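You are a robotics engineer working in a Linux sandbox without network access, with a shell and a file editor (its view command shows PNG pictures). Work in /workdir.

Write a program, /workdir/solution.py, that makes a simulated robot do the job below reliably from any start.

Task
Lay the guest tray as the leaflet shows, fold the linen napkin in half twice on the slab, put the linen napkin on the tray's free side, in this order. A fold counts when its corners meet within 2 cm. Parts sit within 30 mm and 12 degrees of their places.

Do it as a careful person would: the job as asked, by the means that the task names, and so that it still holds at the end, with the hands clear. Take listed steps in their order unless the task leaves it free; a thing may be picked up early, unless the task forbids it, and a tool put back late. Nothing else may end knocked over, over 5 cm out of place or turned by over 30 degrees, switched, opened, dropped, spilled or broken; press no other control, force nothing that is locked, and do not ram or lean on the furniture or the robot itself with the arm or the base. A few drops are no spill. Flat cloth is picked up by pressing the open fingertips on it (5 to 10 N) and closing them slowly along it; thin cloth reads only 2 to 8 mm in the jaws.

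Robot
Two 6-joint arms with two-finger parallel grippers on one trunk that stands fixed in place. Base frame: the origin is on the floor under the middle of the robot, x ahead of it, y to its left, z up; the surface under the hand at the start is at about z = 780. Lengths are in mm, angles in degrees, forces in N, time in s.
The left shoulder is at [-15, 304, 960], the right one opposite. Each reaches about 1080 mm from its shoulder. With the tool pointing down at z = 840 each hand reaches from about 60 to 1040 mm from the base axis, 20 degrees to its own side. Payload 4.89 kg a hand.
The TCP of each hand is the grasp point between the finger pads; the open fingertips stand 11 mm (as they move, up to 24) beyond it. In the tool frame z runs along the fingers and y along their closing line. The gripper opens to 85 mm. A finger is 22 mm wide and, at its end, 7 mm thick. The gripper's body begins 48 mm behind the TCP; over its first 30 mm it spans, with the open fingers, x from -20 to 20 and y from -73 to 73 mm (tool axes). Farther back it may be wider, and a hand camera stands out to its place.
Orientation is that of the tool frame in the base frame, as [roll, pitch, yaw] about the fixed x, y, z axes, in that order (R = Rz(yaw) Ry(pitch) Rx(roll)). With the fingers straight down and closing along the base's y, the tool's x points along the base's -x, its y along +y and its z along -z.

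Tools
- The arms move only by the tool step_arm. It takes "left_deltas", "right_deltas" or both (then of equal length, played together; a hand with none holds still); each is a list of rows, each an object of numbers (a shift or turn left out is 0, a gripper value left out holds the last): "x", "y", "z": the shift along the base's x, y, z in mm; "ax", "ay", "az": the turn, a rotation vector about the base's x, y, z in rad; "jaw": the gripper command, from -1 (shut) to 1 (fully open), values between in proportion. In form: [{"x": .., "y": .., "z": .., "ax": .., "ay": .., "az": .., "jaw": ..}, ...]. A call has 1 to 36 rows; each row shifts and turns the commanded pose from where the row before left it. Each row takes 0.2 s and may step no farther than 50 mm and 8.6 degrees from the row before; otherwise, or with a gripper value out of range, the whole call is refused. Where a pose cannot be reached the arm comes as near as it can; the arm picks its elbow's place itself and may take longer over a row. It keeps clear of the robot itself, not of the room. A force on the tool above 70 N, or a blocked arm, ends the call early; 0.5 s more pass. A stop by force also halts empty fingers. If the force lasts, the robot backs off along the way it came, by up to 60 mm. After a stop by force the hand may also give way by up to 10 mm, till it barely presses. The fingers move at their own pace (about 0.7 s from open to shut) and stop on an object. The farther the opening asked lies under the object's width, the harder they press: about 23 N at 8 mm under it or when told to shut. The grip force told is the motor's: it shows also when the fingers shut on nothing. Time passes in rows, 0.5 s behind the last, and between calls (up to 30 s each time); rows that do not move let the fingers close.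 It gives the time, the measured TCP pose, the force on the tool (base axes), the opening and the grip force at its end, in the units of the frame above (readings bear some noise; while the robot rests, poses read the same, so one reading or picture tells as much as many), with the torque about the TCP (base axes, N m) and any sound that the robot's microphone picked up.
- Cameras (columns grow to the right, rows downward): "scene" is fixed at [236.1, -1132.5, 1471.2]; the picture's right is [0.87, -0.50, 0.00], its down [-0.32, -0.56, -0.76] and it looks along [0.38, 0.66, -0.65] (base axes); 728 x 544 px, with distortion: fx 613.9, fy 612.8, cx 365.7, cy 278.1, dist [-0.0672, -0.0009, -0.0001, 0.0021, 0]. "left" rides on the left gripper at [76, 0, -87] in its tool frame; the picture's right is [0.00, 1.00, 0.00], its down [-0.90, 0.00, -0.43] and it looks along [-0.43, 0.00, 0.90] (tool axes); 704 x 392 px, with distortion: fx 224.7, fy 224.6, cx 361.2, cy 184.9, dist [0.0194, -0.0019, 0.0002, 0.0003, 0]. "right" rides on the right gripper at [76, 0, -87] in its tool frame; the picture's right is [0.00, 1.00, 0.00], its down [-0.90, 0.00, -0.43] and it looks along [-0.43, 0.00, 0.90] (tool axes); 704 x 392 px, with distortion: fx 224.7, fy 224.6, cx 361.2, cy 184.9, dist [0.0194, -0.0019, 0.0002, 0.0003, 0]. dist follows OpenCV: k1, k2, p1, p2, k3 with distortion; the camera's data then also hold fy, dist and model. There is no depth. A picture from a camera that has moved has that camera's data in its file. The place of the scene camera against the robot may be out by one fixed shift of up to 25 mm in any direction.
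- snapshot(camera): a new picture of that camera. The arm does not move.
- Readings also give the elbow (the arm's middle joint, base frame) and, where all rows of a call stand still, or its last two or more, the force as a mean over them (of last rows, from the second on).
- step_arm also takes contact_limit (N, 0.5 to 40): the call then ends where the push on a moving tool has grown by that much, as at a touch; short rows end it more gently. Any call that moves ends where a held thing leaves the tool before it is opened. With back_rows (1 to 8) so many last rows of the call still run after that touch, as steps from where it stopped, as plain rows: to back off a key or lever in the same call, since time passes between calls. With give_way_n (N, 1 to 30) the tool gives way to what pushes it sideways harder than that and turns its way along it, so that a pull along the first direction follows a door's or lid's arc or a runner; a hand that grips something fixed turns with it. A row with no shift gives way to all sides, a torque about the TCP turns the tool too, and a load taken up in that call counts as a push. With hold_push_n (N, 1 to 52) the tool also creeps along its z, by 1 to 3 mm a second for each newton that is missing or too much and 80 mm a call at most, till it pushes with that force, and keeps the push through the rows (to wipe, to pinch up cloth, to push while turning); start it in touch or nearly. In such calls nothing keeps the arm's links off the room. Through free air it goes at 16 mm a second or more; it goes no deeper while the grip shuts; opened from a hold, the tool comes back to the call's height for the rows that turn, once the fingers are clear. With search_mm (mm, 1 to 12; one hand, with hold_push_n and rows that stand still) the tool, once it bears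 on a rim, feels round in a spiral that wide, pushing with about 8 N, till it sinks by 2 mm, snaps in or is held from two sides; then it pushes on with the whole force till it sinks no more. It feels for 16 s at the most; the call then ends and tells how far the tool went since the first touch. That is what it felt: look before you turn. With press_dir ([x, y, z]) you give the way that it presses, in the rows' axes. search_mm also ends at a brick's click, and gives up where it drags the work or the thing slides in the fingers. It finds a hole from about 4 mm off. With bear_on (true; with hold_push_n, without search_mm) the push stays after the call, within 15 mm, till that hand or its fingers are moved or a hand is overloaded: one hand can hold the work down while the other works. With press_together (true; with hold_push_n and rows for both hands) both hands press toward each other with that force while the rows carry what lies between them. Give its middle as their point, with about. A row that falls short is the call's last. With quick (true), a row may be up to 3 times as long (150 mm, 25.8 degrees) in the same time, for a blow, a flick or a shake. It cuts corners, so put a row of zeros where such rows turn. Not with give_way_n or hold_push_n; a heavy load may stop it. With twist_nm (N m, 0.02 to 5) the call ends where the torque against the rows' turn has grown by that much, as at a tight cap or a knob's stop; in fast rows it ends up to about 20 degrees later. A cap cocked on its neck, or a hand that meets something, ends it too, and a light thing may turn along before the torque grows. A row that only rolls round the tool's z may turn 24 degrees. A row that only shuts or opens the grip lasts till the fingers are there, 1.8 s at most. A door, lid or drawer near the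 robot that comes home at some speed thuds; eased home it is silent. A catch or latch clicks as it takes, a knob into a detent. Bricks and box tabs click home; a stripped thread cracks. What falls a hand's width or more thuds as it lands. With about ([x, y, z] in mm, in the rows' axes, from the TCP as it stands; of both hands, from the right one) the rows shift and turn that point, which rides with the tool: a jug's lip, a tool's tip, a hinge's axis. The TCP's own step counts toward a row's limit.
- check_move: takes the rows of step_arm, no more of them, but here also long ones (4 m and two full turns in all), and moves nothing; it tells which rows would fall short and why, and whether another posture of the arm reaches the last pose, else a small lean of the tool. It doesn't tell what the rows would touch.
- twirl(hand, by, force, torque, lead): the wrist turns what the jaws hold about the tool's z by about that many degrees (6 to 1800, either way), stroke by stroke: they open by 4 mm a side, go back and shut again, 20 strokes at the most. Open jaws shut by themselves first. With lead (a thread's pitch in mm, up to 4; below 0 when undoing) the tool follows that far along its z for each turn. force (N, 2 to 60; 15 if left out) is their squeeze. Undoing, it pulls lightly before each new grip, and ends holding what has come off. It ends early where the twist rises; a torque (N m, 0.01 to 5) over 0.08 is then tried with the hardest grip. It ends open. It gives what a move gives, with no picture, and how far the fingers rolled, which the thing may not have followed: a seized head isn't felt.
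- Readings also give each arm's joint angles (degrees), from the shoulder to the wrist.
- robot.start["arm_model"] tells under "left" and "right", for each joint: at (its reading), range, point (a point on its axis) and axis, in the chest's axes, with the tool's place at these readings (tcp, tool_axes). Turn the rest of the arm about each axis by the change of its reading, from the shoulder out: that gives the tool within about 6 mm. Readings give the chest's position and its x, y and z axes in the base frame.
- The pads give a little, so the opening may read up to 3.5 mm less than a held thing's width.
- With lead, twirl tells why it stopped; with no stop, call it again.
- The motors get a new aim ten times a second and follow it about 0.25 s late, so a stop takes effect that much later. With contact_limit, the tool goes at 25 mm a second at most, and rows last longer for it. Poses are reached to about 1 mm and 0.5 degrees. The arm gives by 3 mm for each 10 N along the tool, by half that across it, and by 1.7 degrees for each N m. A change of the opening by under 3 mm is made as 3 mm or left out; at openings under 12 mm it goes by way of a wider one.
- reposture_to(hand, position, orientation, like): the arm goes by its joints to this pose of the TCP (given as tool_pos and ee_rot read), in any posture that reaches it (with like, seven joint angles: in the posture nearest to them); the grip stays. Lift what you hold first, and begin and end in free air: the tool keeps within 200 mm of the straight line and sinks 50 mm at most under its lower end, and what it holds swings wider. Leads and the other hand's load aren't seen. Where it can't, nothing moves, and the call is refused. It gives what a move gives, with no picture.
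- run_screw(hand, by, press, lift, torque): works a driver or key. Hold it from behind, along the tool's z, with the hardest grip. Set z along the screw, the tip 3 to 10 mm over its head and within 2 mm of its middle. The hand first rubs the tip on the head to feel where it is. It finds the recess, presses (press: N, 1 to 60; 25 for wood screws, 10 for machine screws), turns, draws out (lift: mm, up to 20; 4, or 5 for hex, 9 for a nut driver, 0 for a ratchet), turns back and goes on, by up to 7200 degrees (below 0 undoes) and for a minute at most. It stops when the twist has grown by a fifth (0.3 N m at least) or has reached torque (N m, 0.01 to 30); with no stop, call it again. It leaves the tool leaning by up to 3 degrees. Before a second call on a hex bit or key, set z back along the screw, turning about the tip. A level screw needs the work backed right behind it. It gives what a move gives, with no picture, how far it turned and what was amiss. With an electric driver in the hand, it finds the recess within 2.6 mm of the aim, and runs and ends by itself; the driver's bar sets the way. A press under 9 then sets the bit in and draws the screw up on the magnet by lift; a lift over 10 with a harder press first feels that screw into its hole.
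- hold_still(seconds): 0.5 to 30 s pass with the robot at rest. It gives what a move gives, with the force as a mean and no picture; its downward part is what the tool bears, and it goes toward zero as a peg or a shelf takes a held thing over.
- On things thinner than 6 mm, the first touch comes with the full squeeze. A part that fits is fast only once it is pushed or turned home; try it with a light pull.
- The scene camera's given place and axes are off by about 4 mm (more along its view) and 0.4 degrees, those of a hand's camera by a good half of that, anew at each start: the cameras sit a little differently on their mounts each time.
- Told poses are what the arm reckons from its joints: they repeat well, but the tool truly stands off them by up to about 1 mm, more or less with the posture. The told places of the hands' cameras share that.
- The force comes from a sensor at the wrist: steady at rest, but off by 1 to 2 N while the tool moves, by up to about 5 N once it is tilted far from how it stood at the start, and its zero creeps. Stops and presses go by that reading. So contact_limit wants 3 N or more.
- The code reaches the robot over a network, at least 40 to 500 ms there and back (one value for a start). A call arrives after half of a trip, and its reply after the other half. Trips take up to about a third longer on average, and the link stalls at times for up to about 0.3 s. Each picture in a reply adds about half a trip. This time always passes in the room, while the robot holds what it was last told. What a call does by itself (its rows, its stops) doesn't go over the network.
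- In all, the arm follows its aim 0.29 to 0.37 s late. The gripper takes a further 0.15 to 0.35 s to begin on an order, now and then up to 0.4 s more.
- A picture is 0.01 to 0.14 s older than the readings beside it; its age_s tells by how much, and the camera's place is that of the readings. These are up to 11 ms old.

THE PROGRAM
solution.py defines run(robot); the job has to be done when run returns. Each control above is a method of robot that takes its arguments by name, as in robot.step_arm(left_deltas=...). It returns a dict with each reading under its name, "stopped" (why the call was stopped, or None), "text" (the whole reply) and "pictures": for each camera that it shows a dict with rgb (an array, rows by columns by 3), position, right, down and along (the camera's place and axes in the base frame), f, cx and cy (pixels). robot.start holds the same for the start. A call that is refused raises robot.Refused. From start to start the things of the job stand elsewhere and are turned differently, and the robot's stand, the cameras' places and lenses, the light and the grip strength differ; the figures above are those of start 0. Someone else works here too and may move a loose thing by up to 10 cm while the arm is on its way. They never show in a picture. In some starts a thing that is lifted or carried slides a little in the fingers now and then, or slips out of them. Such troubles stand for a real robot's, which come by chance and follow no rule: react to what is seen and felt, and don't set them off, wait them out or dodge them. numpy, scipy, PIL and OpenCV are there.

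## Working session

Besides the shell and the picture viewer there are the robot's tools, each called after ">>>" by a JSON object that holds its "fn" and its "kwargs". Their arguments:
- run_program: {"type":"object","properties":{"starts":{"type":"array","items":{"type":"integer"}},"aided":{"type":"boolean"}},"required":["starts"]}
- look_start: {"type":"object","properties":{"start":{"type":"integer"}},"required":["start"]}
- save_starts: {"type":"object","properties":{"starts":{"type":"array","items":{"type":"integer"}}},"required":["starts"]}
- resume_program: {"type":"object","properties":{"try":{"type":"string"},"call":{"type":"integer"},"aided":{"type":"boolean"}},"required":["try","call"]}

Start 0 reads:
clock: 0.0
left_tool_pos: [557.1, -64.1, 1046.3]
left_ee_rot: [180.0, 0.0, 180.0]
left_ft_force: [0.0, 0.0, 0.0]
left_torque: [0.0, 0.0, 0.0]
left_width: 85.0
left_grip_force: 0.2
left_joint angles: [33.1, 26.9, 0.0, 70.6, 97.4, 90.0, 33.1]
left_elbow: [217.0, 308.9, 1339.2]
right_tool_pos: [412.4, -435.1, 1059.5]
right_ee_rot: [180.0, 0.0, 180.0]
right_ft_force: [0.0, 0.0, 0.0]
right_torque: [0.0, 0.0, 0.0]
right_width: 85.0
right_grip_force: 0.1
right_joint angles: [-24.7, -22.4, 0.0, 119.9, 97.5, 90.0, -24.8]
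right_elbow: [-84.1, -345.9, 1353.2]
chest position: [-0.1, 0.0, 960.1]
chest axes: [[1.0, 0.0, 0.0], [0.0, 1.0, 0.0], [0.0, 0.0, 1.0]]
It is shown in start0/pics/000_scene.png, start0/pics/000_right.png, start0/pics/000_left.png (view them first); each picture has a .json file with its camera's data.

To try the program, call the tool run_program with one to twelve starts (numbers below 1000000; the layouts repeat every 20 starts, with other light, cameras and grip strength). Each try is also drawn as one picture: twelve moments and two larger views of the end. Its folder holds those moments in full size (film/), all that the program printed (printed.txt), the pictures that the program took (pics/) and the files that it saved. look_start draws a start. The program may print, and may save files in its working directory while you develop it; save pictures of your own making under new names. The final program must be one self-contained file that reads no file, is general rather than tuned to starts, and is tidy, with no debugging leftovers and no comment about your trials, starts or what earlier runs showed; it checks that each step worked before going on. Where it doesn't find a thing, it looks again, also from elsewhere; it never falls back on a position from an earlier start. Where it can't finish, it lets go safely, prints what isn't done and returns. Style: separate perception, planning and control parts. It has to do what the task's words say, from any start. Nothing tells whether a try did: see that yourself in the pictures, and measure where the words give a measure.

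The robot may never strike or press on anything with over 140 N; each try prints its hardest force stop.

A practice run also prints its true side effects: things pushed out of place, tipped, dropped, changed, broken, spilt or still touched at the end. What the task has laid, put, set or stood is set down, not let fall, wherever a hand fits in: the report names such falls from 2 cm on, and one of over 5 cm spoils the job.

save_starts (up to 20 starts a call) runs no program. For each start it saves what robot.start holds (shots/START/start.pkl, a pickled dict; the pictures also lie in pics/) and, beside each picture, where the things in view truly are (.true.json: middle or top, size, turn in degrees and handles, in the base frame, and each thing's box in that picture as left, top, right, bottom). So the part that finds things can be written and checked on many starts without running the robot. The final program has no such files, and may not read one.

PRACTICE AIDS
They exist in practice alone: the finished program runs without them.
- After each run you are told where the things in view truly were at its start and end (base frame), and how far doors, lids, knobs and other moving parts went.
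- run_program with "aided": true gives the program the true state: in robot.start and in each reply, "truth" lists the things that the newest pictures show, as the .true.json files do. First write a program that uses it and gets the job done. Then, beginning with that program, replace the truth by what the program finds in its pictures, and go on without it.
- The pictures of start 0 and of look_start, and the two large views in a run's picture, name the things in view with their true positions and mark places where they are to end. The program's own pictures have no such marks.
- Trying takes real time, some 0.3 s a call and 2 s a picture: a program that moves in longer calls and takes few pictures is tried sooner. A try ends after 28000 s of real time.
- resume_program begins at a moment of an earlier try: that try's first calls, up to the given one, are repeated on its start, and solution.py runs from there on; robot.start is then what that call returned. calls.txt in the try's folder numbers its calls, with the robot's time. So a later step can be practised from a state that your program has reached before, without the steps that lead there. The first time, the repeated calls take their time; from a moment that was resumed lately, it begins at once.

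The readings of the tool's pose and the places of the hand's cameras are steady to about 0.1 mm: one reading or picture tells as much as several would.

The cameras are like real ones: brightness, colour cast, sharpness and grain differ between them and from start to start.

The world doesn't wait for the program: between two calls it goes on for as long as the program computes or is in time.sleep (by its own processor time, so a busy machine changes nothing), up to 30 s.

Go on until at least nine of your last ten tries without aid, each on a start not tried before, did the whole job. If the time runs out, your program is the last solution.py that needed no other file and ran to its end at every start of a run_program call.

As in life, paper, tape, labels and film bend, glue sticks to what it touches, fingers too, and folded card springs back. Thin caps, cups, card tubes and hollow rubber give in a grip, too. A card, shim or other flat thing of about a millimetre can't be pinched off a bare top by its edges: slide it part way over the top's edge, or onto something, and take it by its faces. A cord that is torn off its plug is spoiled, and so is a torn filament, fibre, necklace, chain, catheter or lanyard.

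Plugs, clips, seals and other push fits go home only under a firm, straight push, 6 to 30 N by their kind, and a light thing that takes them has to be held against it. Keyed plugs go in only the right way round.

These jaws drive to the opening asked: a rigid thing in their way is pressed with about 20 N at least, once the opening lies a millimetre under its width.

```bash
cd /workdir; ls -laR . | head -50; cat start0/pics/*.json; nproc; free -g; python3 -c "import cv2, scipy, numpy, PIL; print(cv2.__version__, scipy.__version__, numpy.__version__, PIL.__version__)"; pip list 2>/dev/null
```

```text
.:
total 16
drwxr-xr-x  4 agent agent 4096 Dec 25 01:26 .
drwxr-xr-x 22 root  root  4096 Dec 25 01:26 ..
drwxr-xr-x  2 agent agent 4096 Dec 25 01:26 pics
drwxr-xr-x  3 agent agent 4096 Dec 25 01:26 start0

./pics:
total 8
drwxr-xr-x 2 agent agent 4096 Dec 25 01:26 .
drwxr-xr-x 4 agent agent 4096 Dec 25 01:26 ..

./start0:
total 12
drwxr-xr-x 3 agent agent 4096 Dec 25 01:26 .
drwxr-xr-x 4 agent agent 4096 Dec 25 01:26 ..
drwxr-xr-x 2 agent agent 4096 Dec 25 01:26 pics

./start0/pics:
total 1284
drwxr-xr-x 2 agent agent   4096 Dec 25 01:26 .
drwxr-xr-x 3 agent agent   4096 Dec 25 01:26 ..
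-rw-r--r-- 1 agent agent    273 Jan  1  1970 000_left.json
-rw-r--r-- 1 agent agent 371276 Jan  1  1970 000_left.png
-rw-r--r-- 1 agent agent    273 Jan  1  1970 000_right.json
-rw-r--r-- 1 agent agent 370488 Jan  1  1970 000_right.png
-rw-r--r-- 1 agent agent    278 Jan  1  1970 000_scene.json
-rw-r--r-- 1 agent agent 545444 Jan  1  1970 000_scene.png
{"position": [480.6, -64.4, 1132.6], "right": [0.0002, 1.0, -0.0003], "down": [0.9032, -0.0001, 0.4291], "along": [0.4291, -0.0003, -0.9032], "f": 224.7, "cx": 361.2, "cy": 184.9, "fy": 224.6, "dist": [0.0194, -0.0019, 0.0002, 0.0003, 0], "model": "radial", "age_s": 0.124}{"position": [336.9, -434.7, 1146.8], "right": [-0.0002, 1.0, 0.0006], "down": [0.9036, -0.0001, 0.4285], "along": [0.4285, 0.0006, -0.9036], "f": 224.7, "cx": 361.2, "cy": 184.9, "fy": 224.6, "dist": [0.0194, -0.0019, 0.0002, 0.0003, 0], "model": "radial", "age_s": 0.098}{"position": [236.1, -1132.5, 1471.2], "right": [0.8679, -0.4967, 0.0], "down": [-0.3205, -0.5599, -0.7641], "along": [0.3795, 0.6631, -0.6451], "f": 613.9, "cx": 365.7, "cy": 278.1, "fy": 612.8, "dist": [-0.0672, -0.0009, -0.0001, 0.0021, 0], "model": "radial", "age_s": 0.116}2
               total        used        free      shared  buff/cache   available
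Mem:               3           0           3           0           0           3
Swap:              0           0           0
4.12.0 1.16.1 2.3.5 12.3.0
```

View /workdir/start0/pics/000_scene.png

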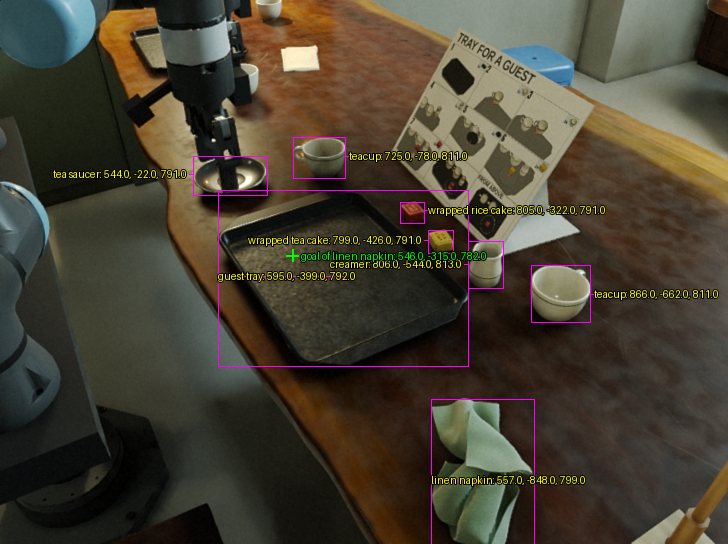

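View /workdir/start0/pics/000_right.png

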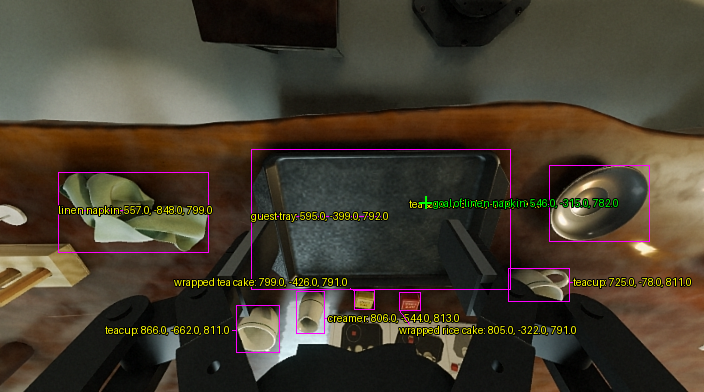

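View /workdir/start0/pics/000_left.png

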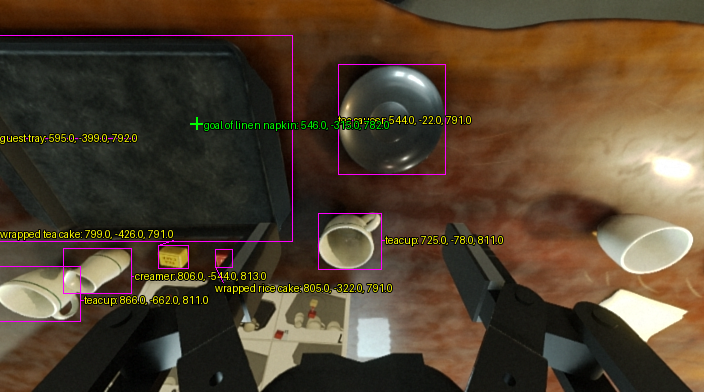

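>>> {"fn": "save_starts", "kwargs": {"starts": [0,1,2,3,4,5,6,7,8,9,10,11,12,13,14,15,16,17,18,19]}}

```text
shots/0: start.pkl, pics/000_scene.true.json, pics/000_right.true.json, pics/000_left.true.json
shots/1: start.pkl, pics/000_scene.true.json, pics/000_right.true.json, pics/000_left.true.json
shots/2: start.pkl, pics/000_scene.true.json, pics/000_right.true.json, pics/000_left.true.json
shots/3: start.pkl, pics/000_scene.true.json, pics/000_right.true.json, pics/000_left.true.json
shots/4: start.pkl, pics/000_scene.true.json, pics/000_right.true.json, pics/000_left.true.json
shots/5: start.pkl, pics/000_scene.true.json, pics/000_right.true.json, pics/000_left.true.json
shots/6: start.pkl, pics/000_scene.true.json, pics/000_right.true.json, pics/000_left.true.json
shots/7: start.pkl, pics/000_scene.true.json, pics/000_right.true.json, pics/000_left.true.json
shots/8: start.pkl, pics/000_scene.true.json, pics/000_right.true.json, pics/000_left.true.json
shots/9: start.pkl, pics/000_scene.true.json, pics/000_right.true.json, pics/000_left.true.json
shots/10: start.pkl, pics/000_scene.true.json, pics/000_right.true.json, pics/000_left.true.json
shots/11: start.pkl, pics/000_scene.true.json, pics/000_right.true.json, pics/000_left.true.json
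shots/12: start.pkl, pics/000_scene.true.json, pics/000_right.true.json, pics/000_left.true.json
shots/13: start.pkl, pics/000_scene.true.json, pics/000_right.true.json, pics/000_left.true.json
shots/14: start.pkl, pics/000_scene.true.json, pics/000_right.true.json, pics/000_left.true.json
shots/15: start.pkl, pics/000_scene.true.json, pics/000_right.true.json, pics/000_left.true.json
shots/16: start.pkl, pics/000_scene.true.json, pics/000_right.true.json, pics/000_left.true.json
shots/17: start.pkl, pics/000_scene.true.json, pics/000_right.true.json, pics/000_left.true.json
shots/18: start.pkl, pics/000_scene.true.json, pics/000_right.true.json, pics/000_left.true.json
shots/19: start.pkl, pics/000_scene.true.json, pics/000_right.true.json, pics/000_left.true.json
```

```bash
cd /workdir; ls -R shots/0; cat shots/0/pics/000_scene.true.json; python3 -c "
import pickle
s=pickle.load(open('shots/0/start.pkl','rb'))
for k,v in s.items():
    if k=='pictures':
        for c,p in v.items(): print(c,{a:(b if a!='rgb' else b.shape) for a,b in p.items()})
    else: print(k,v)
"
```

```text
shots/0:
pics
start.pkl

shots/0/pics:
000_left.json
000_left.png
000_left.true.json
000_right.json
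000_right.png
000_right.true.json
000_scene.json
000_scene.png
000_scene.true.json
{"time_s": 0.0, "things": [{"name": "guest tray", "centre": [595.0, -399.0, 792.0], "size": [432.0, 303.0, 23.0], "yaw": -89.0, "tilt": 0, "foot_top_z": [780.0, 803.0], "handles": [[593.0, -195.0, 801.0], [598.0, -603.0, 801.0]], "box": [218, 190, 468, 366]}, {"name": "teacup", "centre": [866.0, -662.0, 811.0], "size": [117.0, 90.0, 63.0], "yaw": 13.0, "tilt": 0, "foot_top_z": [780.0, 843.0], "handles": [[919.0, -650.0, 819.0]], "box": [531, 265, 590, 322]}, {"name": "teacup", "centre": [725.0, -78.0, 811.0], "size": [117.0, 90.0, 63.0], "yaw": 131.0, "tilt": 0, "foot_top_z": [780.0, 843.0], "handles": [[690.0, -38.0, 819.0]], "box": [293, 137, 345, 178]}, {"name": "creamer", "centre": [806.0, -544.0, 813.0], "size": [54.0, 54.0, 66.0], "yaw": -88.0, "tilt": 0, "foot_top_z": [780.0, 846.0], "box": [468, 241, 503, 288]}, {"name": "tea saucer", "centre": [544.0, -22.0, 791.0], "size": [152.0, 148.0, 23.0], "yaw": -5.0, "tilt": 0, "foot_top_z": [780.0, 803.0], "box": [193, 156, 267, 195]}, {"name": "wrapped tea cake", "centre": [799.0, -426.0, 791.0], "size": [40.0, 34.0, 22.0], "yaw": -103.0, "tilt": 0, "foot_top_z": [780.0, 802.0], "box": [428, 230, 453, 253]}, {"name": "wrapped rice cake", "centre": [805.0, -322.0, 791.0], "size": [40.0, 34.0, 22.0], "yaw": -96.0, "tilt": 0, "foot_top_z": [780.0, 802.0], "box": [400, 202, 424, 223]}, {"name": "linen napkin", "centre": [557.0, -848.0, 799.0], "corners": [[647.0, -775.0, 797.0], [575.0, -723.0, 781.0], [485.0, -901.0, 798.0], [517.0, -943.0, 785.0]], "top_z": 837.0, "own_corners": [[562.0, -821.0, 781.0], [519.0, -916.0, 781.0], [532.0, -849.0, 837.0], [575.0, -723.0, 781.0]], "lies_open": 0.25, "box": [431, 399, 534, 560]}, {"name": "slab",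 "top": [920.0, -300.0, 780.0], "size": [3240.0, 1000.0], "yaw": -90.0}, {"name": "tray's free side", "top": [546.0, -315.0, 782.0], "size": [190.0, 200.0], "yaw": -89.0}]}stopped None
text clock: 0.0
left_tool_pos: [557.1, -64.1, 1046.3]
left_ee_rot: [180.0, 0.0, 180.0]
left_ft_force: [0.0, 0.0, 0.0]
left_torque: [0.0, 0.0, 0.0]
left_width: 85.0
left_grip_force: 0.2
left_joint angles: [33.1, 26.9, 0.0, 70.6, 97.4, 90.0, 33.1]
left_elbow: [217.0, 308.9, 1339.2]
right_tool_pos: [412.4, -435.1, 1059.5]
right_ee_rot: [180.0, 0.0, 180.0]
right_ft_force: [0.0, 0.0, 0.0]
right_torque: [0.0, 0.0, 0.0]
right_width: 85.0
right_grip_force: 0.1
right_joint angles: [-24.7, -22.4, 0.0, 119.9, 97.5, 90.0, -24.8]
right_elbow: [-84.1, -345.9, 1353.2]
chest position: [-0.1, 0.0, 960.1]
chest axes: [[1.0, 0.0, 0.0], [0.0, 1.0, 0.0], [0.0, 0.0, 1.0]]
clock 0.0
left_tool_pos [557.1, -64.1, 1046.3]
left_ee_rot [180.0, 0.0, 180.0]
left_ft_force [0.0, 0.0, 0.0]
left_torque [0.0, 0.0, 0.0]
left_width 85.0
left_grip_force 0.2
left_joint angles [33.1, 26.9, 0.0, 70.6, 97.4, 90.0, 33.1]
left_elbow [217.0, 308.9, 1339.2]
right_tool_pos [412.4, -435.1, 1059.5]
right_ee_rot [180.0, 0.0, 180.0]
right_ft_force [0.0, 0.0, 0.0]
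right_torque [0.0, 0.0, 0.0]
right_width 85.0
right_grip_force 0.1
right_joint angles [-24.7, -22.4, 0.0, 119.9, 97.5, 90.0, -24.8]
right_elbow [-84.1, -345.9, 1353.2]
chest position [-0.1, 0.0, 960.1]
chest axes [[1.0, 0.0, 0.0], [0.0, 1.0, 0.0], [0.0, 0.0, 1.0]]
scene {'position': array([  236.1, -1132.5,  1471.2]), 'right': array([ 0.8679, -0.4967,  0.    ]), 'down': array([-0.3205, -0.5599, -0.7641]), 'along': array([ 0.3795,  0.6631, -0.6451]), 'f': 613.9, 'cx': 365.7, 'cy': 278.1, 'fy': 612.8, 'dist': array([-0.0672, -0.0009, -0.0001,  0.0021,  0.    ]), 'model': 'radial', 'age_s': 0.116, 'rgb': (544, 728, 3)}
right {'position': array([ 336.9, -434.7, 1146.8]), 'right': array([-2.e-04,  1.e+00,  6.e-04]), 'down': array([ 9.036e-01, -1.000e-04,  4.285e-01]), 'along': array([ 4.285e-01,  6.000e-04, -9.036e-01]), 'f': 224.7, 'cx': 361.2, 'cy': 184.9, 'fy': 224.6, 'dist': array([ 0.0194, -0.0019,  0.0002,  0.0003,  0.    ]), 'model': 'radial', 'age_s': 0.098, 'rgb': (392, 704, 3)}
left {'position': array([ 480.6,  -64.4, 1132.6]), 'right': array([ 2.e-04,  1.e+00, -3.e-04]), 'down': array([ 9.032e-01, -1.000e-04,  4.291e-01]), 'along': array([ 4.291e-01, -3.000e-04, -9.032e-01]), 'f': 224.7, 'cx': 361.2, 'cy': 184.9, 'fy': 224.6, 'dist': array([ 0.0194, -0.0019,  0.0002,  0.0003,  0.    ]), 'model': 'radial', 'age_s': 0.124, 'rgb': (392, 704, 3)}
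arm_model {'left': {'at': [33.11, 26.86, 0.0, 70.56, 97.43, 89.97, 33.11], 'range': [[-170.0, 170.0], [-95.0, 112.0], [0.0, 0.0], [2.0, 164.0], [-66.0, 273.0], [-170.0, 170.0], [-175.0, 175.0]], 'point': [[60.0, 420.0, 0.0], [-15.4, 304.4, 0.0], [-15.4, 304.4, 0.0], [217.0, 309.2, 379.1], [542.6, 96.9, 328.5], [473.3, -9.5, 328.5], [557.0, -64.1, 228.5]], 'axis': [[0.0, 0.0, -1.0], [0.5462, 0.8376, 0.0], [0.0, 0.0, 0.0], [0.5462, 0.8376, 0.0], [-0.5462, -0.8376, 0.0], [0.8376, -0.5462, 0.0002], [0.0001, 0.0005, 1.0]], 'slides': [False, False, False, False, False, False, False], 'tcp': [557.0, -64.2, 86.5], 'tool_axes': [[-1.0, -0.0001, 0.0001], [-0.0001, 1.0, -0.0005], [-0.0001, -0.0005, -1.0]]}, 'right': {'at': [-24.73, -22.41, 0.0, 119.91, 97.46, 90.0, -24.75], 'range': [[-170.0, 170.0], [-95.0, 112.0], [0.0, 0.0], [2.0, 164.0], [-66.0, 273.0], [-170.0, 170.0], [-175.0, 175.0]], 'point': [[60.0, -420.0, 0.0], [117.7, -294.7, 0.0], [117.7, -294.7, 0.0], [-84.3, -345.9, 392.9], [268.8, -508.4, 341.7], [321.9, -393.1, 341.7], [412.6, -434.9, 241.7]], 'axis': [[0.0, 0.0, 1.0], [0.4183, 0.9083, 0.0], [0.0, 0.0, 0.0], [0.4183, 0.9083, 0.0], [-0.4183, -0.9083, 0.0], [-0.9083, 0.4183, 0.0008], [-0.0007, 0.0004, -1.0]], 'slides': [False, False, False, False, False, False, False], 'tcp': [412.5, -434.8, 99.6], 'tool_axes': [[-1.0, -0.0004, 0.0007], [-0.0004, 1.0, 0.0004], [-0.0007, 0.0004, -1.0]]}}
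```

```bash
cd /workdir; mkdir -p tmp; python3 -c "
import cv2,numpy as np
for g in range(5):
    ims=[cv2.imread(f'shots/{i}/pics/000_scene.png') for i in range(g*4,g*4+4)]
    for i,im in enumerate(ims): cv2.putText(im,str(g*4+i),(10,30),0,1,(0,255,255),2)
    print([im.shape for im in ims])
    cv2.imwrite(f'tmp/m{g}.png',np.vstack([np.hstack(ims[:2]),np.hstack(ims[2:])]))
"
```

```text
[(544, 728, 3), (544, 728, 3), (544, 728, 3), (544, 728, 3)]
[(544, 728, 3), (544, 728, 3), (544, 728, 3), (544, 728, 3)]
[(544, 728, 3), (544, 728, 3), (544, 728, 3), (544, 728, 3)]
[(544, 728, 3), (544, 728, 3), (544, 728, 3), (544, 728, 3)]
[(544, 728, 3), (544, 728, 3), (544, 728, 3), (544, 728, 3)]
```

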